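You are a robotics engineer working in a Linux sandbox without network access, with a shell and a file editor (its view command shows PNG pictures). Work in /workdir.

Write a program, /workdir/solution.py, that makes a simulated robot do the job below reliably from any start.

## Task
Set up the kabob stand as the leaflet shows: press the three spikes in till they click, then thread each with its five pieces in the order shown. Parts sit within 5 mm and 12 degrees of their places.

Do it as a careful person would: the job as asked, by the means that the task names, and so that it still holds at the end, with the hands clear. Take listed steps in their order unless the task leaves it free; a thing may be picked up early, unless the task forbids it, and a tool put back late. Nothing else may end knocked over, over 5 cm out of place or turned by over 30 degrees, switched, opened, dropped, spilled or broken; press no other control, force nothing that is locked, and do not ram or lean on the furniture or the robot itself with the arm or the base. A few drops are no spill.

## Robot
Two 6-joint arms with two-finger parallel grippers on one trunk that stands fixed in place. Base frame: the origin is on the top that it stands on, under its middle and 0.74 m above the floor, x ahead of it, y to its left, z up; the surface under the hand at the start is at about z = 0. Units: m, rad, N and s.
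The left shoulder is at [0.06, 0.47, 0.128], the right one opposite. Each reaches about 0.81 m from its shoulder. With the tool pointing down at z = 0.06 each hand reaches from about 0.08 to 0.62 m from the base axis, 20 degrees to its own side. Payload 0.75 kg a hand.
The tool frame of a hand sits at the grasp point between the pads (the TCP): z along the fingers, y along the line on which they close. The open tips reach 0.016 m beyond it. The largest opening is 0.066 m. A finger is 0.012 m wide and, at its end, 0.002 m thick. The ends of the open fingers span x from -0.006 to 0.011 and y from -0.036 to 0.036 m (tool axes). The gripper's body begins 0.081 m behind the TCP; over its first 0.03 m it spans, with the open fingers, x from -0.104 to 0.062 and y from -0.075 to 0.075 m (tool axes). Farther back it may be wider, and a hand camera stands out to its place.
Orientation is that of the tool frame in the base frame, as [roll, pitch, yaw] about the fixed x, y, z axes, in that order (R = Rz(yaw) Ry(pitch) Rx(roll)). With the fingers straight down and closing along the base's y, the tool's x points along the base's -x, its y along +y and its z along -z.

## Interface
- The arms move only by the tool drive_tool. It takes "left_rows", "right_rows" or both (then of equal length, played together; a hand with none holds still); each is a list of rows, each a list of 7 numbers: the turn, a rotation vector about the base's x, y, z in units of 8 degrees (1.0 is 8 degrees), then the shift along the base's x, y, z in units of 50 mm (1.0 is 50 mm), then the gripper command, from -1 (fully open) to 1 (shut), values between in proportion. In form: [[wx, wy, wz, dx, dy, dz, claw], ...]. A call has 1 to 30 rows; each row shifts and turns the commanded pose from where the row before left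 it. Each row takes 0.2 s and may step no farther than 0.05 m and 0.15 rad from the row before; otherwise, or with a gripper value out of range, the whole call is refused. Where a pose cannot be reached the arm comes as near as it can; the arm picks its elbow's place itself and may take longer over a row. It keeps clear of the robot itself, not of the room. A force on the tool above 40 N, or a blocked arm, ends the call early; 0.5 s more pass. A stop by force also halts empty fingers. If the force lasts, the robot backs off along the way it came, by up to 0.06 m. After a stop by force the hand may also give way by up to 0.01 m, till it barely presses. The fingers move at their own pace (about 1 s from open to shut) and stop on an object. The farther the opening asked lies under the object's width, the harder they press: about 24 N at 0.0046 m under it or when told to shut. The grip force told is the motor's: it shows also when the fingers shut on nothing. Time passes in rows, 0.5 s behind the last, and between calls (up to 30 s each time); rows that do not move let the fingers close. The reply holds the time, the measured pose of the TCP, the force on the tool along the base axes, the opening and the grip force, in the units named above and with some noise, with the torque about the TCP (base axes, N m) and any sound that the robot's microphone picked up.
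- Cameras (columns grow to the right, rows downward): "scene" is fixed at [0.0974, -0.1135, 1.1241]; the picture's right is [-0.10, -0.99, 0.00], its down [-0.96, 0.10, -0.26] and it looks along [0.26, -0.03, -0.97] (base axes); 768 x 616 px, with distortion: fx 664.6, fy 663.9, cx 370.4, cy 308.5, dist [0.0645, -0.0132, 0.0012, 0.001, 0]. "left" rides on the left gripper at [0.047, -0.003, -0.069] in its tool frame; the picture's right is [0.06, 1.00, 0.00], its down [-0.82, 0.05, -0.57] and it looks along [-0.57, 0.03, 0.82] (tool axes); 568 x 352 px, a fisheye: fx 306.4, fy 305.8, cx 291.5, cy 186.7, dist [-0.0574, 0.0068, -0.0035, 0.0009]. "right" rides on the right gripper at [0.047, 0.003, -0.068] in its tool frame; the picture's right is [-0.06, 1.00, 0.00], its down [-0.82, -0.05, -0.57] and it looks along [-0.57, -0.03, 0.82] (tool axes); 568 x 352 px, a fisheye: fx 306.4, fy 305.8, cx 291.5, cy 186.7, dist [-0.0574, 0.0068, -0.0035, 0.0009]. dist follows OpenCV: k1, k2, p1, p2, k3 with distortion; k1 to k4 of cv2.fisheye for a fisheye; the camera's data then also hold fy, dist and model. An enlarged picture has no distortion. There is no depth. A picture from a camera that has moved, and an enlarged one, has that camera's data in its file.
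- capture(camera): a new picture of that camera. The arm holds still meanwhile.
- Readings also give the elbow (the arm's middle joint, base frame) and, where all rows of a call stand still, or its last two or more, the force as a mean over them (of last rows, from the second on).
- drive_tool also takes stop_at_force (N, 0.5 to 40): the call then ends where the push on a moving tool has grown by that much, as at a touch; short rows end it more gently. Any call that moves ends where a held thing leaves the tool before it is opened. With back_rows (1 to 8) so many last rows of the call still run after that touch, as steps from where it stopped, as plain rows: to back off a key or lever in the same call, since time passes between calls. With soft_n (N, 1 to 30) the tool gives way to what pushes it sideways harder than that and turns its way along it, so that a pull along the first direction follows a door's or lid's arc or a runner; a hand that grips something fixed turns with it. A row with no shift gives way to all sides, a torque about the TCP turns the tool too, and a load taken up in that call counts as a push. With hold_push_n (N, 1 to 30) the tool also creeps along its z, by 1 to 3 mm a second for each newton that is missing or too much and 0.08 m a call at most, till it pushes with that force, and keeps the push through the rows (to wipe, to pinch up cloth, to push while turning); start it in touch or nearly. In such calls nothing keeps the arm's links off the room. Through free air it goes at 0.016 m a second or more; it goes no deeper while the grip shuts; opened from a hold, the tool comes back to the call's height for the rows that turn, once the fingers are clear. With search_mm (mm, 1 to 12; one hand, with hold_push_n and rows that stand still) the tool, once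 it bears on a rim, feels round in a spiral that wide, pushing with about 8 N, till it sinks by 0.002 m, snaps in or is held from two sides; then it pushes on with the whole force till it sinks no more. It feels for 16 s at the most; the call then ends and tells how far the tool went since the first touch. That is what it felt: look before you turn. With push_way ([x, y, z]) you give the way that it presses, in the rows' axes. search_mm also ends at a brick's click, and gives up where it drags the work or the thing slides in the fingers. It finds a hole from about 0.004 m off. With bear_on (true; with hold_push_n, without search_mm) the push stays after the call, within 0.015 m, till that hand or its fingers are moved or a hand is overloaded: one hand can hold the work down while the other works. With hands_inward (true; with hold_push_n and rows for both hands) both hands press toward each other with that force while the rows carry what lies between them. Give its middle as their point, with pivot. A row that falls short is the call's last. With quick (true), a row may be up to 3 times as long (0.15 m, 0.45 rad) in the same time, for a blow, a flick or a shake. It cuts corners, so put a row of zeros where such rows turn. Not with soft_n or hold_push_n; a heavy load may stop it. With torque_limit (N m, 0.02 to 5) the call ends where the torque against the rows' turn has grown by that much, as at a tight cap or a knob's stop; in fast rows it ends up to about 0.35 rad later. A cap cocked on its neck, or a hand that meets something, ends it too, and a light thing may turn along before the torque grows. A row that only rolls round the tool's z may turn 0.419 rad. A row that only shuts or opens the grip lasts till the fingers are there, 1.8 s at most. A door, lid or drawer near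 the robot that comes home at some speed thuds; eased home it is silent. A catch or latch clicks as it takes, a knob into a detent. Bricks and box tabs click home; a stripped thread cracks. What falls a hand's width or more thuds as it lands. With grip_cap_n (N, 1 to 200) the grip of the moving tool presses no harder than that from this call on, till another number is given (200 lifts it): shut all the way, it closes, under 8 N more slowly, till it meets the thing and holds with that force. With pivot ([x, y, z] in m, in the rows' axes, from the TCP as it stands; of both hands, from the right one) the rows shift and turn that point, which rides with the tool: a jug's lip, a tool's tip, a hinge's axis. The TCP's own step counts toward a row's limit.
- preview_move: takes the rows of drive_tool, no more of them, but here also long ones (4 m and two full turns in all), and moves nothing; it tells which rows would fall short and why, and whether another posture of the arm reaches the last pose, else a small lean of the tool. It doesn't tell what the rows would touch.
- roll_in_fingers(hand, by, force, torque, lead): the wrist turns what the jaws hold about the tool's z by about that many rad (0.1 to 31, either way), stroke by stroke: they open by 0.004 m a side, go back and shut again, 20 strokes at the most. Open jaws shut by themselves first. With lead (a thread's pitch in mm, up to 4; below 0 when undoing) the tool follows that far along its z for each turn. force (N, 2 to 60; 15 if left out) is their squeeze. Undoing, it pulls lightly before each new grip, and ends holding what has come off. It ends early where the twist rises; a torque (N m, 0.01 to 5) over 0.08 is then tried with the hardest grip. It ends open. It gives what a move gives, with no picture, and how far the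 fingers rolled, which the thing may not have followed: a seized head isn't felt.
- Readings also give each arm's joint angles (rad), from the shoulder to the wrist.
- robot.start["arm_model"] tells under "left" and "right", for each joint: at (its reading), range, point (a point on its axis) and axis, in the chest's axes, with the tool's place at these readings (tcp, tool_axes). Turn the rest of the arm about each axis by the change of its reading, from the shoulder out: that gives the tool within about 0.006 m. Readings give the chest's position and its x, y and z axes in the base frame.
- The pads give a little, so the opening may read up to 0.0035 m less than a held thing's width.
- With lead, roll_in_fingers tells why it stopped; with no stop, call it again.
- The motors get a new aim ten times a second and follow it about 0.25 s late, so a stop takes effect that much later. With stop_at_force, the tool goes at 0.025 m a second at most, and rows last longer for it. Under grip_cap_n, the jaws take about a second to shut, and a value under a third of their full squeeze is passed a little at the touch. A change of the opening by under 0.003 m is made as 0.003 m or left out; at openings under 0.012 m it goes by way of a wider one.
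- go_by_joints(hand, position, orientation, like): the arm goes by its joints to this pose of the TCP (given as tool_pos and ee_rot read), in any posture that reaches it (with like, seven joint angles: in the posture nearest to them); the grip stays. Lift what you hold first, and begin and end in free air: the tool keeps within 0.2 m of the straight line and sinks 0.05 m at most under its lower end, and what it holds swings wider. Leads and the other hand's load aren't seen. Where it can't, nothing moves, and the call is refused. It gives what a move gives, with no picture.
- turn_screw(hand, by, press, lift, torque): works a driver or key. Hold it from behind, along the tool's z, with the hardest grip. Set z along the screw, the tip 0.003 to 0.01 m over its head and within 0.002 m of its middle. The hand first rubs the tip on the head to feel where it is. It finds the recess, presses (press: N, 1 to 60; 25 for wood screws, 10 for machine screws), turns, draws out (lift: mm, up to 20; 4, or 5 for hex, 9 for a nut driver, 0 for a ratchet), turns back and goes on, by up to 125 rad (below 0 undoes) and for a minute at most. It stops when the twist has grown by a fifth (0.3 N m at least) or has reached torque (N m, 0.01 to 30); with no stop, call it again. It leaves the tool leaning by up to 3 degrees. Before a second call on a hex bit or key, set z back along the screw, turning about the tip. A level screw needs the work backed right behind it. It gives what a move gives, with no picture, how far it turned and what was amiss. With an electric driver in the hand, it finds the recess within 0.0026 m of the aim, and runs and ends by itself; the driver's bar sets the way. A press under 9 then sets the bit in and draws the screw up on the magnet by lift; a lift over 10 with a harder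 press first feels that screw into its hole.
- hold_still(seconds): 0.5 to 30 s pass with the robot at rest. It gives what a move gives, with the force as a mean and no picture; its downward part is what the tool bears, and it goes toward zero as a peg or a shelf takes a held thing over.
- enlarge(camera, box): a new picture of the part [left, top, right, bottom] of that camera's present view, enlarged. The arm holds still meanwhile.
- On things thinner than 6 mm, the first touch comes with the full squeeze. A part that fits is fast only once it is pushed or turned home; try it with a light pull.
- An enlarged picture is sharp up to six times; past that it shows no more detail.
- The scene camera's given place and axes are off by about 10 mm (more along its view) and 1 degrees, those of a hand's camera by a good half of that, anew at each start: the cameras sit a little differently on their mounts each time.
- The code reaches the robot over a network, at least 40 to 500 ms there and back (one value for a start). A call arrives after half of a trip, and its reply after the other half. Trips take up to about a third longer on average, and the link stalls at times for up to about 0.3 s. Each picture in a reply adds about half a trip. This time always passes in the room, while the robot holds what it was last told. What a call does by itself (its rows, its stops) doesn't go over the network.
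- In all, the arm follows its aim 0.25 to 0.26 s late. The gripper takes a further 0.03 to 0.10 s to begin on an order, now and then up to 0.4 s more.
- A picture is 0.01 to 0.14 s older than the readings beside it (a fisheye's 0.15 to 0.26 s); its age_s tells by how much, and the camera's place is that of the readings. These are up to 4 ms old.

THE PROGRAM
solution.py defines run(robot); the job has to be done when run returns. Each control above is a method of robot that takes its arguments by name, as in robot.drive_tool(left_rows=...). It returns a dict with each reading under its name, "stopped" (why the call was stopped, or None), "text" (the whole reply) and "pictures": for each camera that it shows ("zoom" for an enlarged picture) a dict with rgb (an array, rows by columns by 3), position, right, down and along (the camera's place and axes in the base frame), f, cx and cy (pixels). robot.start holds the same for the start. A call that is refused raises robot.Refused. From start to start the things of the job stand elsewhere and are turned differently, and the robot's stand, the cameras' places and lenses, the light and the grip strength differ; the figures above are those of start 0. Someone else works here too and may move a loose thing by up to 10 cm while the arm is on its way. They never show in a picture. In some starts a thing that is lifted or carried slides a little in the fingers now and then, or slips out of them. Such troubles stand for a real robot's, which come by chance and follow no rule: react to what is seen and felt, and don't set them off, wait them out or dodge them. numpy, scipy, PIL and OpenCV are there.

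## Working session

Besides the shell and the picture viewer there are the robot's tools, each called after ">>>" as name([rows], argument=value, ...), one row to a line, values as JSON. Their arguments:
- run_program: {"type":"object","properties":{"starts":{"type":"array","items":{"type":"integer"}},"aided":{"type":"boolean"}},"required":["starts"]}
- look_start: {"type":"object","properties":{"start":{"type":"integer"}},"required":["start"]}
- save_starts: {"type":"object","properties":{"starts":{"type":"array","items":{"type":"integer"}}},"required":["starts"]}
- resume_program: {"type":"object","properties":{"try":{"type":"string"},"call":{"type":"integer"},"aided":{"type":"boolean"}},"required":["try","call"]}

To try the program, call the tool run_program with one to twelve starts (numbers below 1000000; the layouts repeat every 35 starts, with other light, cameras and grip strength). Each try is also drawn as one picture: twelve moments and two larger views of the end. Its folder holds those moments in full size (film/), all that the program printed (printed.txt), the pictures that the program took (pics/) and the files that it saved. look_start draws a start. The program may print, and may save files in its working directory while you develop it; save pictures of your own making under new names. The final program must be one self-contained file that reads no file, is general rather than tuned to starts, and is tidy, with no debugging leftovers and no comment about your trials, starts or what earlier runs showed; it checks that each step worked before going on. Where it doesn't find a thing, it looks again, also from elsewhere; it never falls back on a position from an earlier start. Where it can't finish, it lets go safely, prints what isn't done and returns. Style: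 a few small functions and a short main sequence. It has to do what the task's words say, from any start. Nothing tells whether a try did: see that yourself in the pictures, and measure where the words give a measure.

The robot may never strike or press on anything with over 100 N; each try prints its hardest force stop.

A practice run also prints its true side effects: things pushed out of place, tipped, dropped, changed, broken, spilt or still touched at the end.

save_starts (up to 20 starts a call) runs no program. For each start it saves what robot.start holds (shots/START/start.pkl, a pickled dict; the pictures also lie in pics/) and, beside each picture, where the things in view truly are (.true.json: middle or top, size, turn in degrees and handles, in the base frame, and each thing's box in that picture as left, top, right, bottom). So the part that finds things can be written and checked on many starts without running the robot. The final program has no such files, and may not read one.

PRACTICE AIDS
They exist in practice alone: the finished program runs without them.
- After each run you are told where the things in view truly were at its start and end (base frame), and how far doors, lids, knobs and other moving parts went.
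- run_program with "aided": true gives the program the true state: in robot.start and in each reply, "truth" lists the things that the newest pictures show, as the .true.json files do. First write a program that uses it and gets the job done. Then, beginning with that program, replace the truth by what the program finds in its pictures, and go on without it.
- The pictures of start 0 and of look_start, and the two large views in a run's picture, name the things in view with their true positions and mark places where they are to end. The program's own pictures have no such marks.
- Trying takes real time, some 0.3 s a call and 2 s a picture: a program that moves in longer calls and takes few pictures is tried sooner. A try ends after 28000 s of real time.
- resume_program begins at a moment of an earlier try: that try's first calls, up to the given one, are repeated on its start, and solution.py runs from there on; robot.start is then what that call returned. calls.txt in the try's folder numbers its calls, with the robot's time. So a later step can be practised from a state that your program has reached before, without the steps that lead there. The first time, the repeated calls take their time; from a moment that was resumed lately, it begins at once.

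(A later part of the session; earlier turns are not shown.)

```bash
cd /workdir && cat src/55_plan.py src/70_job.py src/90_main.py
```

```text
# ---------------------------------------------------------------- choosing poses that touch nothing

# one half of the hand as boxes in tool axes (x, y, z from; x, y, z to); a finger's y counts from its pad
FINGER_BOXES = np.array([[-0.007, 0, 0, 0.007, 0.008, 0.016], [-0.011, 0, -0.02, 0.011, 0.017, 0],
                         [-0.018, 0, -0.05, 0.018, 0.032, -0.02], [-0.022, 0, -0.081, 0.022, 0.045, -0.05]])
BODY_BOXES = np.array([[-0.04, 0, -0.16, 0.022, 0.075, -0.081], [-0.104, 0, -0.16, -0.02, 0.022, -0.104],
                       [0.02, 0, -0.11, 0.062, 0.015, -0.062], [-0.035, 0, -0.24, 0.035, 0.04, -0.16]])
BODY_CORNERS = np.array([corner for box in BODY_BOXES for corner in product(box[::3], (-box[4], box[4]), box[2::3])])
FINGER_TIP = np.array([0.006, 0, FINGER_END])
Plan = namedtuple("Plan", "cost arm tool frame direct")
MARGIN, LOW_CLUTTER, SIDE_WALL, LAST_RESORT = 0.003, 0.022, 0.615, 8


def opening_for(kind):
    return 0.024 if kind == "spike" else 2 * BODY[kind][:, 0].max() + 0.013


def hold_of(kind, lean, height=0.006):
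    """The tool's pose in the frame of a thing that it holds; the finger tips stay above a piece's underside."""
    R = attitude(0, lean)
    if kind == "spike":
        return pose([0.003, 0, height] - R @ FINGER_TIP, R)
    T = pose(R @ [0, 0, -0.006], R)
    return moved(T, UP * max(0.003 - half_height(kind) - at(T, FINGER_TIP * [np.sign(lean), 1, 1])[2], 0))


def room(arm, T, opening, points):
    """The least gap, up to 15 mm, between the hand and forearm at a pose and anything else."""
    boxes = np.r_[FINGER_BOXES + np.tile([0, opening / 2, 0], 2), BODY_BOXES]
    X = at(inv(T), points)
    X[:, 1] = abs(X[:, 1])
    X = X[(X[:, 1] < 0.095) & (abs(X[:, 0] + 0.02) < 0.1) & (X[:, 2] < 0.035)][:, None]
    hand = norm(np.maximum(np.maximum(boxes[:, :3] - X, X - boxes[:, 3:]), 0), axis=2).min(initial=0.015)
    elbow, wrist = arm.forearm(T)
    tall = points[points[:, 2] > 0.1] - wrist
    along = np.clip(tall @ (elbow - wrist) / LINK ** 2, 0, 0.7)
    forearm = norm(tall - np.outer(along, elbow - wrist), axis=1).min(initial=1) - 0.04
    corners = at(T, BODY_CORNERS)
    wall = max(SIDE_WALL, abs(T[1, 3]) + 0.12) - abs(corners[:, 1]).max()
    return min(hand, forearm, wall, corners[:, 2].min() - 0.004)


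def ranked(arm, options, opening, points, top):
    """Of (cost, pose, ...) options, the best first, those to which the hand can come straight down from a height."""
    rated = []
    for cost, T, *rest in options:
        summit = moved(T, UP * max(top - T[2, 3], 0.06))
        leeway = min(arm.leeway(T), arm.leeway(summit)) + (0.006 if arm.opening == 0 else 0)
        gap = room(arm, T, opening, points) if leeway > 0 else 0
        if gap > MARGIN:
            cost += 0.004 / gap + 0.004 / (leeway + 0.004) + 0.2 * arm.polar(T)[3] ** 2
            cost += 0.004 / max(at(T, BODY_CORNERS)[:, 2].min() - LOW_CLUTTER, 0.004 / LAST_RESORT)
            cost += 2 * sum(norm((T - F)[:3, 3]) < 0.02 and norm(turn_between(T, F)) < 0.3 for F in arm.failed)
            rated.append((cost, T, summit, *rest))
    for cost, T, summit, *rest in sorted(rated, key=lambda r: r[0]):
        way = [moved(T, UP * z) for z in np.arange(0.015, summit[2, 3] - T[2, 3], 0.02)]
        if all(room(arm, P, opening, points) > MARGIN for P in way + arm.swing(summit, arm.above(summit))):
            yield cost, T, *rest


def best(arm, options, opening, points, top=0.0):
    return next(ranked(arm, options, opening, points, top), None)


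def headings(kind, frame):
    """A thing's frame turned about its axis in all ways that look the same."""
    count = 4 if kind == "paneer" else 36
    return [frame @ pose(R=turn(UP * 2 * np.pi * k / count)) for k in range(count)]


def unevenness(view, G, opening, z):
    """How much the colour varies where the fingers come down: a rim or an edge may be there."""
    patch = lattice((0.024, 0.024, 0), 0.004) + [0, opening / 2 + 0.008, 0.008]
    spots = np.array([at(G, patch * [1, side, 1]) * [1, 1, 0] + z * UP for side in (1, -1)])
    seen = view.shows(spots)
    return sum(norm(hue[ok][:, :2].std(0)) if ok.sum() > 9 else 0.1 for hue, ok in zip(sample(view.hue, view.pixels(spots)), seen))


def grasps(thing, frame, hold):
    """Options (cost, tool pose, the frame turned to suit) for taking a thing from above."""
    opening, floor = opening_for(thing.kind), thing.cloud[:, 2].min()
    tips = lattice((0.012, opening + 0.004, 0), 1) + FINGER_END * UP
    for way in (frame, frame @ pose(R=turn([np.pi, 0, 0])))[:1 if thing.kind == "spike" else 2]:
        for P in headings(thing.kind, way):
            G = P @ hold
            if G[2, 2] < -0.5 and abs(G[2, 1]) < 0.35:
                cost = 3 * abs(G[2, 1]) + (8 * unevenness(thing.view, G, opening, floor + 0.004) if thing.view else 0)
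                yield cost, moved(G, UP * max(floor + 0.003 - at(G, tips)[:, 2].min(), 0)), P


def plan_take(table, arm, thing, frame, hold):
    top = thing.place[2] + SPIKE_LENGTH + 0.03 if thing.kind == "spike" else 0
    return best(arm, grasps(thing, frame, hold), opening_for(thing.kind), table.obstacles(thing), top)


def plan_put(table, arm, thing, seats, hold):
    """The best (cost, tool pose, seat) at which to let a thing go; a piece may slide the last bit."""
    drops = (0,) if thing.kind == "spike" else (0.002, 0.01, 0.018, 0.028, 0.04)
    options = [(40 * drop, moved(P @ hold, drop * UP), P) for P in seats for drop in drops]
    return best(arm, options, opening_for(thing.kind), table.obstacles(thing), SEATED_Z + SPIKE_LENGTH + (0.03 if thing.kind == "spike" else 0.055))


def plan_puts(table, thing, seat):
    """All (cost, arm, hold) with which a thing could be brought home to its seat."""
    spike, found = thing.kind == "spike", []
    for arm, lean in product(table.arms, (0.72, 0.8, 0.9, 1.0) if spike else (0.35, 0.44, 0.52, 0.6, 0.7, 0.82, 0.96)):
        put = plan_put(table, arm, thing, headings(thing.kind, seat), hold_of(thing.kind, lean, 0.002))
        for height in ((0.007, 0.02) if spike else (0,)) if put else ():
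            found.append((put[0] + 20 * height + abs(lean - (0.8 if spike else 0.48)), arm, hold_of(thing.kind, lean, height)))
    return sorted(found, key=lambda f: f[0])


def plan_direct(table, thing, puts):
    """The best plan for taking a thing so that it can go straight to its seat."""
    plans = []
    for cost, arm, hold in puts:
        take = plan_take(table, arm, thing, thing.T, hold) if all(cost + 0.5 < plan.cost for plan in plans) else None
        if take:
            plans.append(Plan(cost + take[0], arm, *take[1:], True))
    return min(plans, key=lambda plan: plan.cost, default=None)


def resting_frame(piece):
    """The frame whose z stays up when a piece is set down elsewhere."""
    if piece.T[2, 2] < 0.7 and piece.kind in BALLS:
        return pose(piece.place)
    ways = [piece.T @ pose(R=turn(level(a * np.pi / 2) * np.pi / 2)) for a in range(4 * (piece.kind == "paneer"))]
    return max(ways + [piece.T], key=lambda T: T[2, 2])


def plan_set_down(table, piece, plan, puts):
    """A tool pose that sets a piece, taken by this plan, on the worktop such that one of the puts can follow."""
    arm, points, options, H = plan.arm, table.obstacles(piece), [], inv(plan.tool) @ piece.T
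    for spot in table.spots:
        gap = norm((points - spot)[:, :2], axis=1).min()
        for angle in np.arange(-1.2, 1.3, 0.4) + bearing(spot - arm.shoulder) if gap > 0.04 else ():
            T = pose(spot, turn(angle * UP)) @ inv(plan.frame) @ plan.tool
            options.append((0.05 / gap + 3 * abs(spot[1] - table.pan[1]), moved(T, -UP * at(T @ H, CLOUD[piece.kind])[:, 2].min())))
    for _, T in islice(ranked(arm, options, opening_for(piece.kind), points, 0), 40):
        onward = piece.axis_known and plan_direct(table, Thing(piece.kind, T @ H), puts)
        if not piece.axis_known or onward and onward.cost < LAST_RESORT:
            return T
    return None


def plan_relay(table, piece, puts):
    """The best plan for taking a piece to a better place on the worktop."""
    takes = [(arm, lean, plan_take(table, arm, piece, resting_frame(piece), hold_of(piece.kind, lean)))
             for arm in table.arms for lean in (0.2, 0.35, 0.52, 0.7, 0.8, 0.9, 0.0, -0.25, -0.5)]
    plans = sorted([Plan(take[0] + 0.5 * abs(lean - 0.25), arm, *take[1:], False) for arm, lean, take in takes if take],
                   key=lambda plan: plan.cost)
    return next((plan for plan in plans if plan_set_down(table, piece, plan, puts) is not None), None)


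def plan_piece(table, piece, puts):
    direct = plan_direct(table, piece, puts) if piece.axis_known else None
    if direct and direct.cost < LAST_RESORT:
        return direct
    relay = plan_relay(table, piece, puts)
    return relay if relay and (not direct or relay.cost + 3 < direct.cost) else direct


def plan_spike(table, index):
    """(plan, spike, socket): straight to the socket if an arm reaches both, else to a free one on the way."""
    sockets = socket_row(table.pan)
    standing = [[spike for spike in table.spikes if norm((spike.place - socket)[:2]) < 0.02] for socket in sockets]
    for goal in sorted(range(3), key=lambda k: abs(k - index)):
        if goal == index or not table.stacks[goal] and not standing[goal]:
            puts = plan_puts(table, table.spikes[0], table.seat(goal, -1))
            plans = [(plan_direct(table, spike, puts), spike, goal) for spike in standing[goal] or table.spikes]
            if any(plan for plan, _, _ in plans):
                return min((p for p in plans if p[0]), key=lambda p: p[0].cost - 5 * (p[1] in sum(standing, [])))
    raise Trouble("no arm can bring a spike to the pan")


# ---------------------------------------------------------------- the job

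def give_back(thing, plan):
    """After a mishap: return what the hand still holds to where it was taken, or note where it fell, and draw clear."""
    arm = plan.arm
    arm.failed.append(plan.tool)
    if holds(arm, thing.kind):
        lift(arm, TRAVEL_Z)
        return set_down(arm, thing.kind, moved(plan.tool, thing.place - at(plan.tool, arm.held[:3, 3])))
    if arm.opening == 0:
        thing.T = moved(thing.T, (arm.tool - thing.T)[:3, 3] * [1, 1, 0])
    let_go(arm, thing.kind)


def add_spike(table, index):
    for _ in range(10):
        for lost in (spike for spike in table.spikes if not spike.score):
            search_spike(table, lost)
        plan, spike, goal = plan_spike(table, index)
        if spike.seen_by is not plan.arm:
            inspect_spike(table, plan.arm, spike)
            continue
        arm, spike.seen_by = turn_to(table.arms, plan.arm), None
        dbg('SPIKE', index, goal, arm.name, np.degrees(angles_of(plan.tool)).round())
        seat = measure_seat(table, plan, spike, goal)
        try:
            take(table, spike, plan)
            stand_spike(table, arm, spike, seat, goal == index)
        except Exception:
            spike.score = 0
            give_back(spike, plan)
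            raise
        spike.T = seat
        if goal == index:
            table.spikes.remove(spike)
            return table.stacks[index].append("spike")
    raise Trouble("no spike gets to its socket")


def choose_piece(table, index, kind, puts):
    """A closely seen piece for a spike, and the plan to take it. Pieces go to the spikes in their order across the table."""
    rank = sum(kind not in stack for stack in table.stacks[:index])
    places = sorted((p.place for p in table.loose(kind)), key=lambda place: place[1])
    for k in sorted(range(len(places)), key=lambda k: abs(k - rank)):
        piece = min(table.loose(kind), key=lambda p: norm(p.place - places[k]))
        for _ in range(4):
            plan = plan_piece(table, piece, puts)
            arm = plan.arm if plan else piece.seen_by or table.nearest_arm(piece.place)
            if piece.seen_by is arm:
                break
            piece = inspect_piece(table, arm, piece)
        if plan and piece.seen_by is plan.arm:
            return piece, plan
    raise Trouble(f"no {kind} is seen that can be taken")


def add_piece(table, index):
    layer = len(table.stacks[index]) - 1
    kind = LAYERS[index][layer]
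    puts = plan_puts(table, Thing(kind, pose()), table.seat(index, layer))
    for _ in range(5):
        piece, plan = choose_piece(table, index, kind, puts)
        arm, at_spike = turn_to(table.arms, plan.arm), False
        dbg('PIECE', layer, index, kind, arm.name, np.degrees(angles_of(plan.tool)).round(), 'direct' if plan.direct else 'relay', arm.reply['t'])
        spot = None if plan.direct else plan_set_down(table, piece, plan, puts)
        try:
            take(table, piece, plan)
            at_spike = plan.direct
            if plan.direct:
                thread(table, arm, piece, index)
            else:
                set_down(arm, kind, spot)
                piece.T = spot @ arm.held
        except Exception as trouble:
            print(trouble)
            give_back(piece, plan)
        piece.seen_by = piece.view = None
        if at_spike:
            break
    if not at_spike or not is_seated(table, arm, index, kind):
        raise Trouble(f"the {kind} is not on its spike")
    table.pieces.remove(piece)
    table.stacks[index].append(kind)


def persist(table, step, index):
    """Do a step; after each failure look over the whole table again, from other places."""
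    for shift in 2 * SURVEY_SHIFTS:
        try:
            return step(table, index)
        except Exception as trouble:
            print(f"{trouble}; looking again")
            views, table.pieces = look_round(table.arms, shift), []
            table.pan = follow_pan(views, table.pan)
            dbg('  pan', table.pan)
            note_pieces(table, views)
    step(table, index)


def find_pan(arms, shift):
    """Find the pan and calibrate both arms on its sockets."""
    row, _ = max((find_row([view], np.array([0.4, 0, SOCKET_Z]), 0.45, socket_score, SOCKET_GAP, 0.006)
                  for view in look_round(arms, shift)), key=agreement_of)
    near, far = sorted(arms, key=lambda arm: abs(arm.shoulder[1] - row[1, 1]))
    first = calibrate(turn_to(arms, near), row_pose(row), [0.025, 0.025, 0.05])
    second = calibrate(turn_to(arms, far), first, [0.001, 0.001, 0.003])
    near.offset[:2], far.offset[:2] = (second - first)[:2] / 2, (first - second)[:2] / 2
    return (first + second) / 2


def explore(arms):
    """Learn where everything is."""
    for shift in SURVEY_SHIFTS:
        try:
            table = Table(arms, find_pan(arms, shift))
            views = look_round(arms, shift)
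            note_fixtures(table, views)
            note_pieces(table, views)
            table.spots = bare_spots(views)
            if not inspect_spike(table, table.nearest_arm(table.rack[1]), table.spikes[1]):
                raise Trouble("no spike stands where the rack was seen")
            return table
        except Exception as trouble:
            print(f"{trouble}; looking again")
            for arm in arms:
                arm.errors, arm.offset = np.zeros(12), np.zeros(3)
    raise Trouble("the pan and the spikes were not found")


def build(table):
    rack = np.mean([spike.place for spike in table.spikes], 0)
    for index in np.argsort(-norm(socket_row(table.pan) - rack, axis=1)):
        persist(table, add_spike, index)
    for _, index in product(OUTER, range(3)):
        persist(table, add_piece, index)


def run(robot):
    arms, table = (Arm(robot, "left"), Arm(robot, "right")), None
    try:
        table = explore(arms)
        build(table)
        print("done: three spikes clicked in, five pieces seen seated on each")
    except Exception as trouble:
        print(f"stopped: {trouble}")
        for name, layers, stack in zip(("right", "middle", "left"), LAYERS, table.stacks if table else [[]] * 3):
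            print(f"not done at the {name} socket:", ", ".join(("spike", *layers)[len(stack):]) or "nothing")
    for arm in arms:
        try:
            arm.park()
        except Exception as trouble:
            print(f"the {arm.name} arm is not parked: {trouble}")
```

```bash
cd /workdir && cat src/60_steps.py
```

```text
# ---------------------------------------------------------------- looking closely

def righted(T, slack):
    """The same lie with the axis pointing up, and just upright if it is within the slack (rad) of that."""
    T = T @ pose(R=turn([np.pi * (T[2, 2] < 0), 0, 0]))
    return pose(T[:3, 3], turn(bearing(T[:3, 0]) * UP)) if T[2, 2] > np.cos(slack) else T


def refit_spike(arm, view, T):
    """The pose of a spike at the fingers. Once gripped, it slides along its shaft rather than swings or shifts across."""
    if arm.opening:
        return find_spike(view, T, 0.01)
    swings = [hinge(arm.tool[:3, 3], angle * arm.tool[:3, 1]) for angle in (0, -0.15, 0.15)]
    found = [fit_spike([view], [swing @ T @ pose(slide * UP)], (0.002, 0.03), with_foot=True)
             for swing in swings for slide in np.arange(-0.051, 0.022, 0.003)]
    return max(found, key=lambda f: f[1] - 1.2 * norm(turn_between(T, f[0])) - norm(at(inv(T), f[0][:3, 3]) * [30, 30, 3]))


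def refit(arm, view, kind, T):
    """The pose, near the expected one, of a thing at the fingers. Shade hides colours there, so edges alone count."""
    if kind == "spike":
        return refit_spike(arm, view, T)
    H, shut, ball = inv(arm.tool) @ T, arm.opening == 0, kind in BALLS
    view = copy(view).unhide() if shut else copy(view)
    view.T, squash = inv(arm.tool) @ view.T, np.diag([1, SQUASH if shut and kind == "meatball" else 1, 1])

    def search(shifts, rolls, pitches, askew):
        spread = [0.004, 0.002 if shut else 0.004, 0.004] + ([0.01] * 3 if ball else [askew, 0.12, askew])
        return [fit(lambda P: piece_edges(view, kind, P, squash), nudged(H, np.array(x)), spread, (0.004, 0.002, 0.001))
                for x in product(shifts, [0], shifts, rolls, [0] if ball else pitches, [0])]

    def merit(found):
        return found[1] - 0.3 * norm(turn_between(H, found[0])) - 20 * norm((H - found[0])[:3, 3])

    found = search([0], [0], [0], 0.02)
    if found[0][1] < 0.9:
        found += search((0, -0.007, 0.007), [0], (0, -0.35, 0.35), 0.02)
    if max(found, key=merit)[1] < 0.8 and not ball:
        found += search((0, -0.007, 0.007), (0, -0.3, 0.3), (0, -0.35, 0.35), 0.15)
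    P, agreement = max(found, key=merit)
    return arm.tool @ (follow_hole(view, kind, P, squash) if ball else P), agreement


def follow_hole(view, kind, H, squash):
    """A ball's outline does not tell its lie: turn it, chiefly about the line between the pads, to where its hole shows."""
    turns, between_pads = lattice((0.4, 1.6, 0), 0.04), np.eye(3)[1]
    attitudes = np.array([turn(vector) @ H[:3, :3] for vector in turns[:, :2] @ [np.cross(between_pads, H[:3, 2]), between_pads]])
    darkness = hole_darkness(view, kind, H[:3, 3], attitudes, squash) - 0.2 * norm(turns, axis=1)
    return pose(H[:3, 3], attitudes[darkness.argmax()]) if darkness.max() > 0.25 else H


def inspect_piece(table, arm, piece):
    """Look at a piece from nearby, from several sides unless it plainly stands upright; gives it anew, with its lie."""
    turn_to(table.arms, arm).opening = OPEN
    kind, near, seen, views = piece.kind, piece.place, None, []
    for swing, back in ((0, 0.11), (0.4, 0.22), (-0.4, 0.22)):
        arm.face(near, swing, back)
        note_pieces(table, [arm.look(near, 0.14)], 0.2)
        piece = min(table.loose(kind), key=lambda p: norm(p.place - near) - 0.05 * p.score)
        if norm(piece.place - near) > 0.15:
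            continue
        if norm(piece.place - near) > 0.03:
            near, views = piece.place, []
            arm.face(near, swing, back)
        view = table.hide_others(arm.look(piece.place, 0.055))
        if view.shows(piece.cloud).mean() < 0.5:
            continue
        views = views[-1:] + [view]
        T, agreement = pose_of_piece(views, kind, piece.place)
        turned, darkness = turn_to_hole(view, kind, T) if kind in BALLS else (T, 1)
        dbg('  inspect', arm.name, kind, len(views), T[:3, 3].round(3), turned[:3, 2].round(2), round(agreement, 2), round(darkness, 2))
        if agreement > 0.6:
            seen, near, piece.axis_known = piece, T[:3, 3], darkness > 0.25
            piece.T = righted(turned if piece.axis_known else T, 0.25 if kind in BALLS else 0.12)
            sunk = min(piece.cloud[:, 2].min(), 0)
            piece.T[:3, 3] = view.on_level(view.pixels(near), near[2] - sunk)
            piece.score, piece.seen_by, piece.view = 4.0, arm, view
            if piece.axis_known and (piece.T[2, 2] > 0.999 and agreement > 0.75 or len(views) > 1):
                break
    if seen not in table.pieces:
        raise Trouble(f"a {kind} is not where it was seen")
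    seen.score = 1.0
    seen.view.hide(seen.cloud)
    return seen


def inspect_spike(table, arm, spike):
    """Look at a spike from nearby, from several sides unless it plainly stands upright; true if it is there."""
    turn_to(table.arms, arm).opening = OPEN
    views, agreements = [], []
    for swing in (0, 0.35, -0.35):
        arm.face(spike.place, swing, 0.22)
        views.append(arm.look(at(spike.T, np.outer([0, 0.1], UP)), 0.04))
        T, agreement = find_spike(views[-1], spike.T, 0.02)
        dbg('  inspect spike', arm.name, (T[:3, 3] - spike.place).round(4), T[:3, 2].round(3), round(agreement, 2))
        if agreement > 0.6 and T[2, 2] > 0.99:
            T = righted(T, 0.15)
            break
        agreements.append(agreement)
    else:
        T, agreement = fit_spike(views, [spike.T, T], (0.008, 0.1))[0], np.mean(agreements)
        dbg('  from three sides', T[:3, 3].round(3), T[:3, 2].round(3), round(agreement, 2))
    spike.score = agreement * (agreement > 0.6)
    if spike.score:
        spike.T, spike.seen_by = T, arm
    return spike.score > 0


def search_spike(table, spike):
    """Find a spike that has slipped from the hand: it may stand or lean in a hole, or lie on the table."""
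    arm, last, views = turn_to(table.arms, table.nearest_arm(spike.place)), spike.T, []
    arm.opening = OPEN
    for swing in (0, 0.4, -0.4):
        arm.face(spike.place, swing, 0.16)
        views.append(table.hide_others(arm.look(spike.place, 0.2)))
    leans = np.r_[[np.zeros(3)], circle(0.15, 0, 6), circle(0.33, 0, 12)]
    guesses = [pose(hole + 0.035 * norm(lean) * UP, turn(lean)) for hole in table.free_holes(spike) for lean in leans]
    guesses += [T for view in views for T in lying_spikes(view)]
    found = sorted((fit_spike(views, [T], (0.008, 0.1)) for T in guesses), key=lambda f: norm((f[0] - last)[:2, 3]) - f[1])
    for _ in range(4):
        spike.T = found[0][0]
        dbg('  guess', spike.place.round(3), spike.T[:3, 2].round(2), round(found[0][1], 2))
        if inspect_spike(table, arm, spike):
            return
        found = [f for f in found if norm(f[0][:3, 3] - spike.place) > 0.02]
    spike.T = last
    raise Trouble("a spike is lost")


def holds(arm, kind):
    """Whether the fingers are shut as far apart as that kind of thing is wide."""
    sizes = 2 * (BODY[kind].max(0) if kind in BODY else np.array([SHAFT_R]))
    return arm.opening == 0 and 0.5 * sizes.min() < arm.width < sizes.max() + 0.0015


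def see_in_hand(arm, kind, also=()):
    """Measure where a thing sits in the hand; gives the picture, which also takes in some other points."""
    points = np.outer([-0.04, 0.1], UP) if kind == "spike" else CLOUD[kind][:60:3]
    view = arm.look([*at(arm.tool @ arm.held, points), *also], 0.022)
    T, agreement = refit(arm, view, kind, arm.tool @ arm.held)
    dbg('  in hand', ((inv(arm.tool) @ T - arm.held)[:3, 3] * 1000).round(1), np.degrees(turn_between(arm.held, inv(arm.tool) @ T)).round(1), round(agreement, 2), arm.width)
    if not holds(arm, kind) or agreement < 0.4 and kind != "spike":
        raise Trouble(f"the {kind} has left its place in the hand")
    if agreement > (0.45 if kind == "spike" else 0.4):
        arm.held = inv(arm.tool) @ T
    view.hide(at(T, CLOUD[kind]))
    return view


def is_seated(table, arm, index, kind):
    """Whether the edges of a piece of this kind are seen on top of a spike's stack."""
    seat = table.seat(index, len(table.stacks[index]) - 1)
    for swing in (0, 0.3, -0.3):
        arm.face(seat[:3, 3], swing, 0.2)
        view = arm.look(seat[:3, 3], 0.04)
        T, agreement = max((fit(lambda T: piece_edges(view, kind, T), moved(seat, shift), [0.004] * 3 + [0.1] * 3,
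                                (0.004, 0.002, 0.001)) for shift in np.r_[np.eye(3), -np.eye(3)] * 0.003), key=agreement_of)
        dbg('  seated', ((T - seat)[:3, 3] * 1000).round(1), np.degrees(turn_between(seat, T)).round(1), round(agreement, 2))
        if agreement > 0.68 and norm((T - seat)[:3, 3]) < 0.01:
            return True
    return False


# ---------------------------------------------------------------- handling

GRIP = {"spike": 200.0, "meatball": 3.5, "zucchini": 6.0, "onion": 6.0, "tomato": 5.0, "paneer": 5.0}
PRESS_LIMIT = 34.0


def come_over(arm, kind, T, height):
    """Come from above to a height over a pose; a spike's length is passed on the way."""
    arm.travel(moved(T, UP * (SPIKE_LENGTH + 0.01 if kind == "spike" else 0.06)), 0.005)
    if not arm.lower(moved(T, UP * height), 0.04):
        raise Trouble(f"the {arm.name} hand's way down is blocked")


def lift(arm, top):
    """Draw the hand straight up to a height, gently at first; friction would make it start off toward the shoulder."""
    T, step, outward = arm.tool, 0.015, 0.0035 * level(arm.polar(arm.tool)[0])
    for _ in range(12):
        if arm.tool[2, 3] > top - 0.015:
            return
        arm.drive([moved(T, outward + UP * (min(arm.tool[2, 3] + step, top) - T[2, 3]))], 0.02)
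        step, outward = min(2 * step, 0.05), 0


def close_on(arm, kind):
    """Shut the fingers. One that rubs on something stops short of a piece; the hand then eases upward."""
    arm.grip(0, GRIP[kind])
    top = arm.tool[2, 3] + 0.006
    for _ in range(8 * (kind in BODY)):
        if arm.width > 2 * BODY[kind].max() and arm.tool[2, 3] < top:
            dbg('  ease', arm.width, arm.force)
            arm.drive([moved(arm.tool, 0.005 * UP)], rest=4)
    if not holds(arm, kind):
        raise Trouble(f"the fingers did not close on the {kind}")


def reach_down(table, arm, kind, G):
    """Lower the open fingers round a thing. A touch at the very end is the surface on which that lies."""
    arm.settle(moved(G, UP * (arm.tool - G)[2, 3]), 0.0015)
    arm.lower(G, 0.013)
    if arm.touch is not None and arm.touch < G[2, 3] + 0.005:
        G = moved(G, UP * (arm.touch + 0.003 - G[2, 3]))
        dbg('  floor', arm.touch)
        arm.lower(G, 0.008)
    if arm.tool[2, 3] > G[2, 3] + 0.004:
        if arm.touch is not None:
            table.fixtures = np.r_[table.fixtures, at(arm.tool, FINGER_TIP + np.outer([-1, 1], [0, arm.opening / 2 + 0.002, 0]))]
        raise Trouble(f"the fingers do not get down beside the {kind}")


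def take(table, thing, plan):
    """Grip a thing, lift it and see how it sits in the hand."""
    arm, kind = plan.arm, thing.kind
    arm.opening = opening_for(kind)
    come_over(arm, kind, plan.tool, 0.025 if kind == "spike" else 0.04)
    T, agreement = refit(arm, arm.look(thing.cloud[::5], 0.02), kind, thing.T)
    shift = T[:3, 3] - thing.place
    dbg('  pregrasp', (shift * 1000).round(1), round(agreement, 2))
    if agreement < 0.5 or norm(shift) > 0.015:
        raise Trouble(f"the {kind} has moved")
    G, thing.T = moved(plan.tool, shift), moved(plan.frame if plan.direct else thing.T, shift)
    reach_down(table, arm, kind, G)
    close_on(arm, kind)
    dbg('  grip', ((arm.tool - G)[:3, 3] * 1000).round(1), arm.width, arm.reply[arm.name + '_grip_force'])
    arm.held = inv(arm.tool) @ thing.T
    arm.held[1, 3] = 0
    lift(arm, G[2, 3] + 0.065)
    see_in_hand(arm, kind)


def let_go(arm, kind):
    """Open the hand and draw it clear."""
    arm.grip(opening_for(kind))
    lift(arm, TRAVEL_Z - 0.02)


def plug_in(arm, T):
    """Lower the held spike into a hole, feeling for the hole if the foot lands on its rim."""
    arm.settle(moved(T, 0.034 * UP), 0.001)
    if not arm.lower(moved(T, 0.004 * UP), 0.005) and (arm.tool - T)[2, 3] > 0.012:
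        arm.drive([], rest=5, hold_push_n=8, search_mm=7, push_way=[0, 0, -1])
        dbg('  searched', ((arm.tool - T)[:3, 3] * 1000).round(1), arm.reply['stopped'])
        arm.unload()
    return (arm.tool - T)[2, 3] < 0.012 and norm((arm.tool - T)[:2, 3]) < 0.01


def set_down(arm, kind, T):
    come_over(arm, kind, T, 0.035)
    if kind == "spike" and (T @ arm.held)[2, 2] > 0.7:
        plug_in(arm, T)
    else:
        arm.lower(T, 0.012)
    let_go(arm, kind)


def measure_seat(table, plan, spike, index):
    """Look at a socket with the empty hand, in the posture in which that is to bring the spike; gives the spike's seat."""
    arm, seat, socket = plan.arm, table.seat(index, -1), socket_row(table.pan)[index]
    put = plan_put(table, arm, spike, headings("spike", seat), inv(plan.frame) @ plan.tool)
    if norm((spike.place - socket)[:2]) < 0.012:
        return moved(seat, (spike.place - socket) * [1, 1, 0])
    if not put:
        raise Trouble("there is no room at a socket")
    arm.opening = opening_for("spike")
    come_over(arm, "spike", put[1], 0.008)
    found, agreement = fit_socket(arm.look(socket, 0.04), socket + lattice((0.02, 0.02, 0), 0.005))
    dbg('  socket', ((found - socket) * 1000).round(1), round(agreement, 2))
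    lift(arm, TRAVEL_Z - 0.02)
    if agreement < 0.65:
        arm.failed.append(put[1])
        raise Trouble("a socket is not where it was seen")
    table.pan[:2] += 0.5 * (found - socket)[:2]
    return moved(seat, 0.75 * (found - socket))


def press_home(arm):
    """Press the held spike down, giving way to what pushes the hand sideways, then take the push back; true if it clicked."""
    start, sent = arm.tool, np.zeros(6)
    for _ in range(40):
        step = np.r_[arm.force * [2e-4, 2e-4, 0] - 0.004 * UP, turn_between(arm.tool, start)]
        if arm.drive([nudged(arm.tool, step)], 0.005, rest=1):
            arm.unload()
            return arm.clicked
        sent += step
        if arm.clicked or arm.force[2] > PRESS_LIMIT:
            break
    dbg('  pressed', arm.clicked, arm.force, arm.tool[:3, 3].round(4))
    arm.drive([nudged(arm.tool, np.r_[(arm.tool - start)[:3, 3], turn_between(start, arm.tool)] - sent)], 0.01, rest=1)
    return arm.clicked


def stand_spike(table, arm, spike, seat, for_good):
    """Stand the held spike in a socket and, if it is to stay, press it home; each further go comes from another side."""
    for _ in range(5):
        put = plan_put(table, arm, spike, headings("spike", seat), inv(arm.held))
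        if not put:
            break
        come_over(arm, "spike", put[1], 0.06)
        see_in_hand(arm, "spike")
        if follow_pan([arm.enlarge([74, 0, 494, 250])], table.pan) is not table.pan:
            raise Trouble("the pan has moved")
        arm.clicked = False
        if plug_in(arm, put[2] @ inv(arm.held)) and (not for_good or press_home(arm)):
            return let_go(arm, "spike")
        arm.failed.append(put[1])
        lift(arm, put[1][2, 3] + 0.08)
        see_in_hand(arm, "spike")
    raise Trouble("the spike does not get into its socket")


def aim_at_tip(arm, kind, over, spike):
    """Measure the held piece and, from two places, the spike's tip; gives the tip's offset and the agreement."""
    heading, lean, _ = angles_of(over @ inv(arm.held))
    over = moved(over, -0.09 * max(lean - 0.5, 0) * level(heading))  # else a leaning hand has the tip at the picture's edge
    arm.travel(max((over @ inv(arm.held) @ pose([0, aside, 0]) for aside in (-0.035, 0.035)), key=arm.leeway), 0.006)
    views = []
    for _ in range(2):
        views.append(see_in_hand(arm, kind, [at(spike, (SPIKE_LENGTH - 0.045) * UP)]))
        arm.settle(over @ inv(arm.held), 0.002)
    return fit_tip(views, spike)


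def enters(arm, kind, over):
    """Lower the held piece over the tip; true if it got there without being pushed about in the fingers."""
    before = arm.held
    arm.settle(over, 0.0008)
    lowered = arm.lower(moved(over, -0.024 * UP), 0.013) and arm.lower(moved(over, -0.055 * UP), 0.008)
    see_in_hand(arm, kind)
    return lowered and norm((arm.held - before)[:3, 3]) < 0.004 and norm(turn_between(before, arm.held)) < 0.45


def thread(table, arm, piece, index):
    """Bring the held piece down over a spike and let it go there."""
    kind, spike = piece.kind, table.seat(index, -1)
    seats = headings(kind, table.seat(index, len(table.stacks[index]) - 1))
    for _ in range(3):
        put = plan_put(table, arm, piece, seats, inv(arm.held))
        if not put:
            break
        bottom = put[1] @ arm.held
        over = pose(at(spike, (SPIKE_LENGTH + half_height(kind) + 0.033) * UP), bottom[:3, :3])
        shift, agreement = aim_at_tip(arm, kind, over, spike)
        dbg('  tip', (shift * 1000).round(1), round(agreement, 2))
        over, bottom = moved(over, shift) @ inv(arm.held), moved(bottom, shift) @ inv(arm.held)
        dbg('  thread', arm.name, np.degrees(angles_of(over)).round(), 'drop', round((bottom @ arm.held - put[2])[2, 3] - shift[2], 3))
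        if agreement > 0.75 and enters(arm, kind, over):
            others, opening = table.obstacles(piece) + shift, opening_for(kind)
            rest = next(z for z in np.arange(0, 0.2, 0.005) if z > 0.06 or room(arm, moved(bottom, z * UP), opening, others) > 0.002)
            arm.lower(moved(bottom, rest * UP), 0.025)
            table.pan[:2] += 0.3 * shift[:2]
            return let_go(arm, kind)
        arm.failed.append(put[1])
        lift(arm, over[2, 3])
        if agreement > 0.75:  # the tip may have rolled the piece over in the fingers
            break
    raise Trouble(f"the {kind} does not go onto its spike")
```

>>> run_program(starts=[1237,1241,1248,1249,1255,1257])

```text
start 1237: the program ran to its end; ended at 3225 s after 2060 calls; force stops 0; side effects: none; picture: runs/042_start1237/film.png
truly, at the start (base frame, m): iron drip pan middle [0.329, -0.172, 0.013], turned -89.0 degrees; zucchini wheel middle [0.438, -0.413, 0.014], turned -97.0 degrees; beef meatball middle [0.278, 0.002, 0.016], turned 23.0 degrees; red onion wheel middle [0.451, -0.293, 0.009], turned 84.0 degrees; paneer cube middle [0.202, 0.153, 0.025], turned 60.0 degrees; yellow tomato middle [0.535, -0.56, 0.015], turned 33.0 degrees; red onion wheel middle [0.34, -0.485, 0.013], turned -88.0 degrees; paneer cube middle [0.29, 0.202, 0.025], turned -172.0 degrees; yellow tomato middle [0.106, -0.632, 0.015], turned 167.0 degrees; zucchini wheel middle [0.455, -0.213, 0.01], turned -138.0 degrees; beef meatball middle [0.366, 0.154, 0.028], turned -87.0 degrees; zucchini wheel middle [0.604, -0.47, 0.01], turned -81.0 degrees; beef meatball middle [0.36, 0.221, 0.028], turned 66.0 degrees; red onion wheel middle [0.154, -0.344, 0.009], turned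 -15.0 degrees; paneer cube middle [0.247, 0.309, 0.013], turned 109.0 degrees; yellow tomato middle [0.178, -0.222, 0.015], turned 149.0 degrees
truly, at the end (base frame, m): iron drip pan middle [0.329, -0.172, 0.013], turned -89.0 degrees; zucchini wheel middle [0.328, -0.173, 0.11], turned -97.0 degrees; beef meatball middle [0.33, -0.252, 0.065], turned 19.0 degrees; red onion wheel middle [0.328, -0.172, 0.038], turned -7.0 degrees; paneer cube middle [0.33, -0.253, 0.111], turned 0.0 degrees; yellow tomato middle [0.328, -0.173, 0.085], turned 71.0 degrees; red onion wheel middle [0.329, -0.253, 0.09], turned -19.0 degrees; paneer cube middle [0.329, -0.172, 0.058], turned 91.0 degrees; yellow tomato middle [0.329, -0.253, 0.138], turned 0.0 degrees; zucchini wheel middle [0.327, -0.092, 0.039], turned 113.0 degrees; beef meatball middle [0.329, -0.172, 0.136], turned -70.0 degrees; zucchini wheel middle [0.329, -0.253, 0.039], turned -29.0 degrees; beef meatball middle [0.328, -0.092, 0.065], turned 78.0 degrees; red onion wheel middle [0.328, -0.092, 0.09], turned -53.0 degrees; paneer cube middle [0.328, -0.093, 0.111], turned 90.0 degrees; yellow tomato middle [0.327, -0.092, 0.138], turned 38.0 degrees
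the right hand's way down is blocked
the fingers do not get down beside the onion
the fingers do not get down beside the onion
the right hand's way down is blocked
the fingers do not get down beside the onion
the onion is not on its spike; looking again
the right hand's way down is blocked
the right hand's way down is blocked
the fingers do not get down beside the onion
the right hand's way down is blocked
the onion is not on its spike; looking again
the fingers do not get down beside the tomato
the fingers do not get down beside the tomato
the fingers do not get down beside the tomato
the fingers do not get down beside the tomato
the meatball has left its place in the hand
the meatball is not on its spike; looking again
done: three spikes clicked in, five pieces seen seated on each

start 1241: the program ran to its end; ended at 2439 s after 1666 calls; force stops 0; side effects: none; picture: runs/042_start1241/film.png
truly, at the start (base frame, m): iron drip pan middle [0.312, -0.066, 0.013], turned -90.0 degrees; zucchini wheel middle [0.438, -0.313, 0.014], turned -97.0 degrees; beef meatball middle [0.182, 0.309, 0.028], turned 57.0 degrees; red onion wheel middle [0.28, -0.307, 0.013], turned 21.0 degrees; paneer cube middle [0.179, 0.152, 0.025], turned -78.0 degrees; yellow tomato middle [0.457, -0.132, 0.015], turned 70.0 degrees; red onion wheel middle [0.34, -0.385, 0.013], turned -88.0 degrees; paneer cube middle [0.533, 0.199, 0.013], turned 21.0 degrees; yellow tomato middle [0.446, -0.539, 0.015], turned 28.0 degrees; zucchini wheel middle [0.287, -0.53, 0.01], turned 46.0 degrees; beef meatball middle [0.329, 0.261, 0.028], turned -90.0 degrees; zucchini wheel middle [0.573, -0.398, 0.01], turned -172.0 degrees; beef meatball middle [0.283, 0.123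, 0.016], turned 60.0 degrees; red onion wheel middle [0.439, -0.232, 0.009], turned 94.0 degrees; paneer cube middle [0.528, 0.28, 0.013], turned -73.0 degrees; yellow tomato middle [0.153, -0.221, 0.015], turned 82.0 degrees
truly, at the end (base frame, m): iron drip pan middle [0.312, -0.066, 0.013], turned -90.0 degrees; zucchini wheel middle [0.313, 0.014, 0.039], turned -159.0 degrees; beef meatball middle [0.312, 0.013, 0.065], turned 111.0 degrees; red onion wheel middle [0.313, -0.067, 0.038], turned -70.0 degrees; paneer cube middle [0.313, -0.065, 0.058], turned 179.0 degrees; yellow tomato middle [0.313, 0.014, 0.138], turned 97.0 degrees; red onion wheel middle [0.312, -0.146, 0.09], turned -86.0 degrees; paneer cube middle [0.311, -0.146, 0.111], turned 0.0 degrees; yellow tomato middle [0.311, -0.147, 0.138], turned -167.0 degrees; zucchini wheel middle [0.311, -0.145, 0.039], turned 148.0 degrees; beef meatball middle [0.312, -0.066, 0.136], turned -83.0 degrees; zucchini wheel middle [0.312, -0.066, 0.11], turned -128.0 degrees; beef meatball middle [0.311, -0.146, 0.065], turned 62.0 degrees; red onion wheel middle [0.313, 0.014, 0.09], turned 87.0 degrees; paneer cube middle [0.313, 0.014, 0.111], turned -180.0 degrees; yellow tomato middle [0.311, -0.066, 0.085], turned 117.0 degrees
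the onion does not go onto its spike
the onion is not on its spike; looking again
the right arm was stopped on its way: stopped in row 6 (right hand): the held thing left the tool; the commanded pose is now the measured one
the onion is not on its spike; looking again
done: three spikes clicked in, five pieces seen seated on each

start 1248: the program ran to its end; ended at 1999 s after 1667 calls; force stops 0; side effects: none; picture: runs/042_start1248/film.png
truly, at the start (base frame, m): iron drip pan middle [0.36, -0.117, 0.013], turned -89.0 degrees; zucchini wheel middle [0.488, -0.363, 0.014], turned -97.0 degrees; beef meatball middle [0.282, 0.145, 0.028], turned -37.0 degrees; red onion wheel middle [0.251, -0.136, 0.009], turned -158.0 degrees; paneer cube middle [0.292, 0.292, 0.025], turned -119.0 degrees; yellow tomato middle [0.268, -0.439, 0.019], turned 149.0 degrees; red onion wheel middle [0.39, -0.435, 0.013], turned -88.0 degrees; paneer cube middle [0.509, 0.031, 0.013], turned 140.0 degrees; yellow tomato middle [0.361, -0.606, 0.015], turned -79.0 degrees; zucchini wheel middle [0.618, -0.4, 0.01], turned -19.0 degrees; beef meatball middle [0.423, 0.227, 0.028], turned -86.0 degrees; zucchini wheel middle [0.231, -0.216, 0.01], turned -149.0 degrees; beef meatball middle [0.213, -0.042, 0.016], turned 137.0 degrees; red onion wheel middle [0.196, -0.572, 0.009], turned -148.0 degrees; paneer cube middle [0.478, -0.072, 0.013], turned 87.0 degrees; yellow tomato middle [0.473, -0.511, 0.019], turned -81.0 degrees
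truly, at the end (base frame, m): iron drip pan middle [0.36, -0.117, 0.013], turned -89.0 degrees; zucchini wheel middle [0.36, -0.117, 0.11], turned -95.0 degrees; beef meatball middle [0.361, -0.117, 0.136], turned -59.0 degrees; red onion wheel middle [0.359, -0.037, 0.09], turned -172.0 degrees; paneer cube middle [0.359, -0.037, 0.111], turned -180.0 degrees; yellow tomato middle [0.358, -0.037, 0.138], turned 164.0 degrees; red onion wheel middle [0.36, -0.117, 0.038], turned -22.0 degrees; paneer cube middle [0.362, -0.197, 0.111], turned 1.0 degrees; yellow tomato middle [0.361, -0.198, 0.138], turned 75.0 degrees; zucchini wheel middle [0.362, -0.198, 0.039], turned 5.0 degrees; beef meatball middle [0.359, -0.037, 0.065], turned -79.0 degrees; zucchini wheel middle [0.359, -0.037, 0.039], turned -156.0 degrees; beef meatball middle [0.363, -0.197, 0.065], turned 83.0 degrees; red onion wheel middle [0.363, -0.197, 0.09], turned 44.0 degrees; paneer cube middle [0.36, -0.117, 0.058], turned 1.0 degrees; yellow tomato middle [0.36, -0.118, 0.085], turned -21.0 degrees
the meatball does not go onto its spike
the meatball is not on its spike; looking again
the fingers do not get down beside the onion
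the right hand's way down is blocked
the fingers do not get down beside the onion
the fingers do not get down beside the onion
done: three spikes clicked in, five pieces seen seated on each

start 1249: the program ran to its end; ended at 1664 s after 1425 calls; force stops 0; side effects: none; picture: runs/042_start1249/film.png
truly, at the start (base frame, m): iron drip pan middle [0.385, -0.046, 0.013], turned -94.0 degrees; zucchini wheel middle [0.488, -0.313, 0.014], turned -97.0 degrees; beef meatball middle [0.57, 0.354, 0.016], turned -92.0 degrees; red onion wheel middle [0.265, -0.189, 0.009], turned -63.0 degrees; paneer cube middle [0.287, 0.146, 0.025], turned 55.0 degrees; yellow tomato middle [0.177, -0.258, 0.015], turned 11.0 degrees; red onion wheel middle [0.39, -0.385, 0.013], turned -88.0 degrees; paneer cube middle [0.37, 0.169, 0.025], turned -149.0 degrees; yellow tomato middle [0.446, -0.227, 0.015], turned -98.0 degrees; zucchini wheel middle [0.506, -0.129, 0.01], turned 62.0 degrees; beef meatball middle [0.388, 0.266, 0.028], turned -76.0 degrees; zucchini wheel middle [0.479, -0.401, 0.014], turned 82.0 degrees; beef meatball middle [0.574, 0.27, 0.016], turned -20.0 degrees; red onion wheel middle [0.608, -0.386, 0.009], turned 69.0 degrees; paneer cube middle [0.214, -0.113, 0.013], turned 151.0 degrees; yellow tomato middle [0.361, -0.481, 0.019], turned 28.0 degrees
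truly, at the end (base frame, m): iron drip pan middle [0.383, -0.045, 0.013], turned -94.0 degrees; zucchini wheel middle [0.383, -0.045, 0.11], turned -11.0 degrees; beef meatball middle [0.389, 0.035, 0.065], turned -89.0 degrees; red onion wheel middle [0.389, 0.035, 0.09], turned -2.0 degrees; paneer cube middle [0.383, -0.044, 0.058], turned -4.0 degrees; yellow tomato middle [0.383, -0.045, 0.085], turned -90.0 degrees; red onion wheel middle [0.377, -0.125, 0.09], turned -121.0 degrees; paneer cube middle [0.389, 0.036, 0.111], turned 86.0 degrees; yellow tomato middle [0.388, 0.034, 0.138], turned -95.0 degrees; zucchini wheel middle [0.388, 0.034, 0.039], turned -16.0 degrees; beef meatball middle [0.378, -0.124, 0.065], turned -158.0 degrees; zucchini wheel middle [0.378, -0.125, 0.039], turned 49.0 degrees; beef meatball middle [0.384, -0.045, 0.136], turned -90.0 degrees; red onion wheel middle [0.383, -0.045, 0.038], turned 7.0 degrees; paneer cube middle [0.378, -0.125, 0.111], turned 176.0 degrees; yellow tomato middle [0.378, -0.125, 0.138], turned 97.0 degrees
done: three spikes clicked in, five pieces seen seated on each

start 1255: the program ran to its end; ended at 1700 s after 1487 calls; force stops 0; side effects: none; picture: runs/042_start1255/film.png
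truly, at the start (base frame, m): iron drip pan middle [0.315, -0.165, 0.013], turned -89.0 degrees; zucchini wheel middle [0.411, -0.426, 0.014], turned -95.0 degrees; beef meatball middle [0.172, 0.159, 0.028], turned 123.0 degrees; red onion wheel middle [0.248, -0.505, 0.013], turned 121.0 degrees; paneer cube middle [0.287, 0.233, 0.025], turned 165.0 degrees; yellow tomato middle [0.172, -0.27, 0.015], turned 151.0 degrees; red onion wheel middle [0.315, -0.501, 0.013], turned -86.0 degrees; paneer cube middle [0.194, 0.253, 0.025], turned 165.0 degrees; yellow tomato middle [0.467, -0.341, 0.015], turned 100.0 degrees; zucchini wheel middle [0.439, -0.274, 0.01], turned -120.0 degrees; beef meatball middle [0.339, 0.128, 0.028], turned -97.0 degrees; zucchini wheel middle [0.574, -0.474, 0.01], turned 174.0 degrees; beef meatball middle [0.141, 0.015, 0.016], turned 112.0 degrees; red onion wheel middle [0.245, -0.418, 0.013], turned 11.0 degrees; paneer cube middle [0.314, 0.074, 0.025], turned 91.0 degrees; yellow tomato middle [0.439, -0.536, 0.019], turned 69.0 degrees
truly, at the end (base frame, m): iron drip pan middle [0.315, -0.165, 0.013], turned -89.0 degrees; zucchini wheel middle [0.315, -0.166, 0.11], turned -78.0 degrees; beef meatball middle [0.313, -0.085, 0.065], turned -173.0 degrees; red onion wheel middle [0.316, -0.246, 0.09], turned -162.0 degrees; paneer cube middle [0.316, -0.246, 0.111], turned 91.0 degrees; yellow tomato middle [0.313, -0.086, 0.138], turned 108.0 degrees; red onion wheel middle [0.314, -0.166, 0.038], turned -63.0 degrees; paneer cube middle [0.314, -0.085, 0.111], turned -178.0 degrees; yellow tomato middle [0.315, -0.165, 0.085], turned 140.0 degrees; zucchini wheel middle [0.313, -0.086, 0.039], turned -99.0 degrees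; beef meatball middle [0.314, -0.166, 0.136], turned -85.0 degrees; zucchini wheel middle [0.316, -0.246, 0.039], turned -139.0 degrees; beef meatball middle [0.317, -0.245, 0.065], turned 64.0 degrees; red onion wheel middle [0.314, -0.085, 0.09], turned -8.0 degrees; paneer cube middle [0.315, -0.166, 0.058], turned 1.0 degrees; yellow tomato middle [0.316, -0.245, 0.138], turned 77.0 degrees
the onion does not go onto its spike
the onion is not on its spike; looking again
the zucchini does not go onto its spike
the fingers do not get down beside the onion
done: three spikes clicked in, five pieces seen seated on each

start 1257: the program ran to its end; ended at 2482 s after 1673 calls; force stops 0; side effects: none; picture: runs/042_start1257/film.png
truly, at the start (base frame, m): iron drip pan middle [0.323, -0.044, 0.013], turned -93.0 degrees; zucchini wheel middle [0.438, -0.313, 0.014], turned -97.0 degrees; beef meatball middle [0.185, 0.364, 0.028], turned 86.0 degrees; red onion wheel middle [0.467, -0.399, 0.013], turned -62.0 degrees; paneer cube middle [0.216, 0.007, 0.013], turned -1.0 degrees; yellow tomato middle [0.163, -0.127, 0.015], turned 102.0 degrees; red onion wheel middle [0.34, -0.385, 0.013], turned -88.0 degrees; paneer cube middle [0.431, -0.004, 0.013], turned -97.0 degrees; yellow tomato middle [0.181, -0.342, 0.015], turned -145.0 degrees; zucchini wheel middle [0.632, -0.359, 0.01], turned -52.0 degrees; beef meatball middle [0.334, 0.247, 0.028], turned -94.0 degrees; zucchini wheel middle [0.506, -0.522, 0.01], turned -177.0 degrees; beef meatball middle [0.355, 0.143, 0.028], turned 93.0 degrees; red onion wheel middle [0.404, -0.389, 0.013], turned 100.0 degrees; paneer cube middle [0.505, 0.396, 0.013], turned -66.0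 degrees; yellow tomato middle [0.329, -0.571, 0.015], turned -53.0 degrees
truly, at the end (base frame, m): iron drip pan middle [0.323, -0.044, 0.013], turned -93.0 degrees; zucchini wheel middle [0.327, 0.037, 0.039], turned -60.0 degrees; beef meatball middle [0.327, 0.036, 0.065], turned -30.0 degrees; red onion wheel middle [0.319, -0.123, 0.09], turned 5.0 degrees; paneer cube middle [0.324, -0.043, 0.058], turned -7.0 degrees; yellow tomato middle [0.328, 0.037, 0.138], turned 87.0 degrees; red onion wheel middle [0.327, 0.036, 0.09], turned 1.0 degrees; paneer cube middle [0.318, -0.123, 0.111], turned 177.0 degrees; yellow tomato middle [0.323, -0.044, 0.085], turned 112.0 degrees; zucchini wheel middle [0.323, -0.043, 0.11], turned -54.0 degrees; beef meatball middle [0.323, -0.043, 0.136], turned -87.0 degrees; zucchini wheel middle [0.319, -0.123, 0.039], turned -122.0 degrees; beef meatball middle [0.319, -0.123, 0.065], turned 156.0 degrees; red onion wheel middle [0.323, -0.044, 0.038], turned 109.0 degrees; paneer cube middle [0.328, 0.036, 0.111], turned 178.0 degrees; yellow tomato middle [0.319, -0.124, 0.138], turned -3.0 degrees
the meatball does not go onto its spike
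the meatball is not on its spike; looking again
the fingers do not get down beside the meatball
the fingers do not get down beside the meatball
the fingers do not get down beside the meatball
the fingers do not get down beside the tomato
the fingers do not get down beside the tomato
the fingers do not get down beside the tomato
done: three spikes clicked in, five pieces seen seated on each
```

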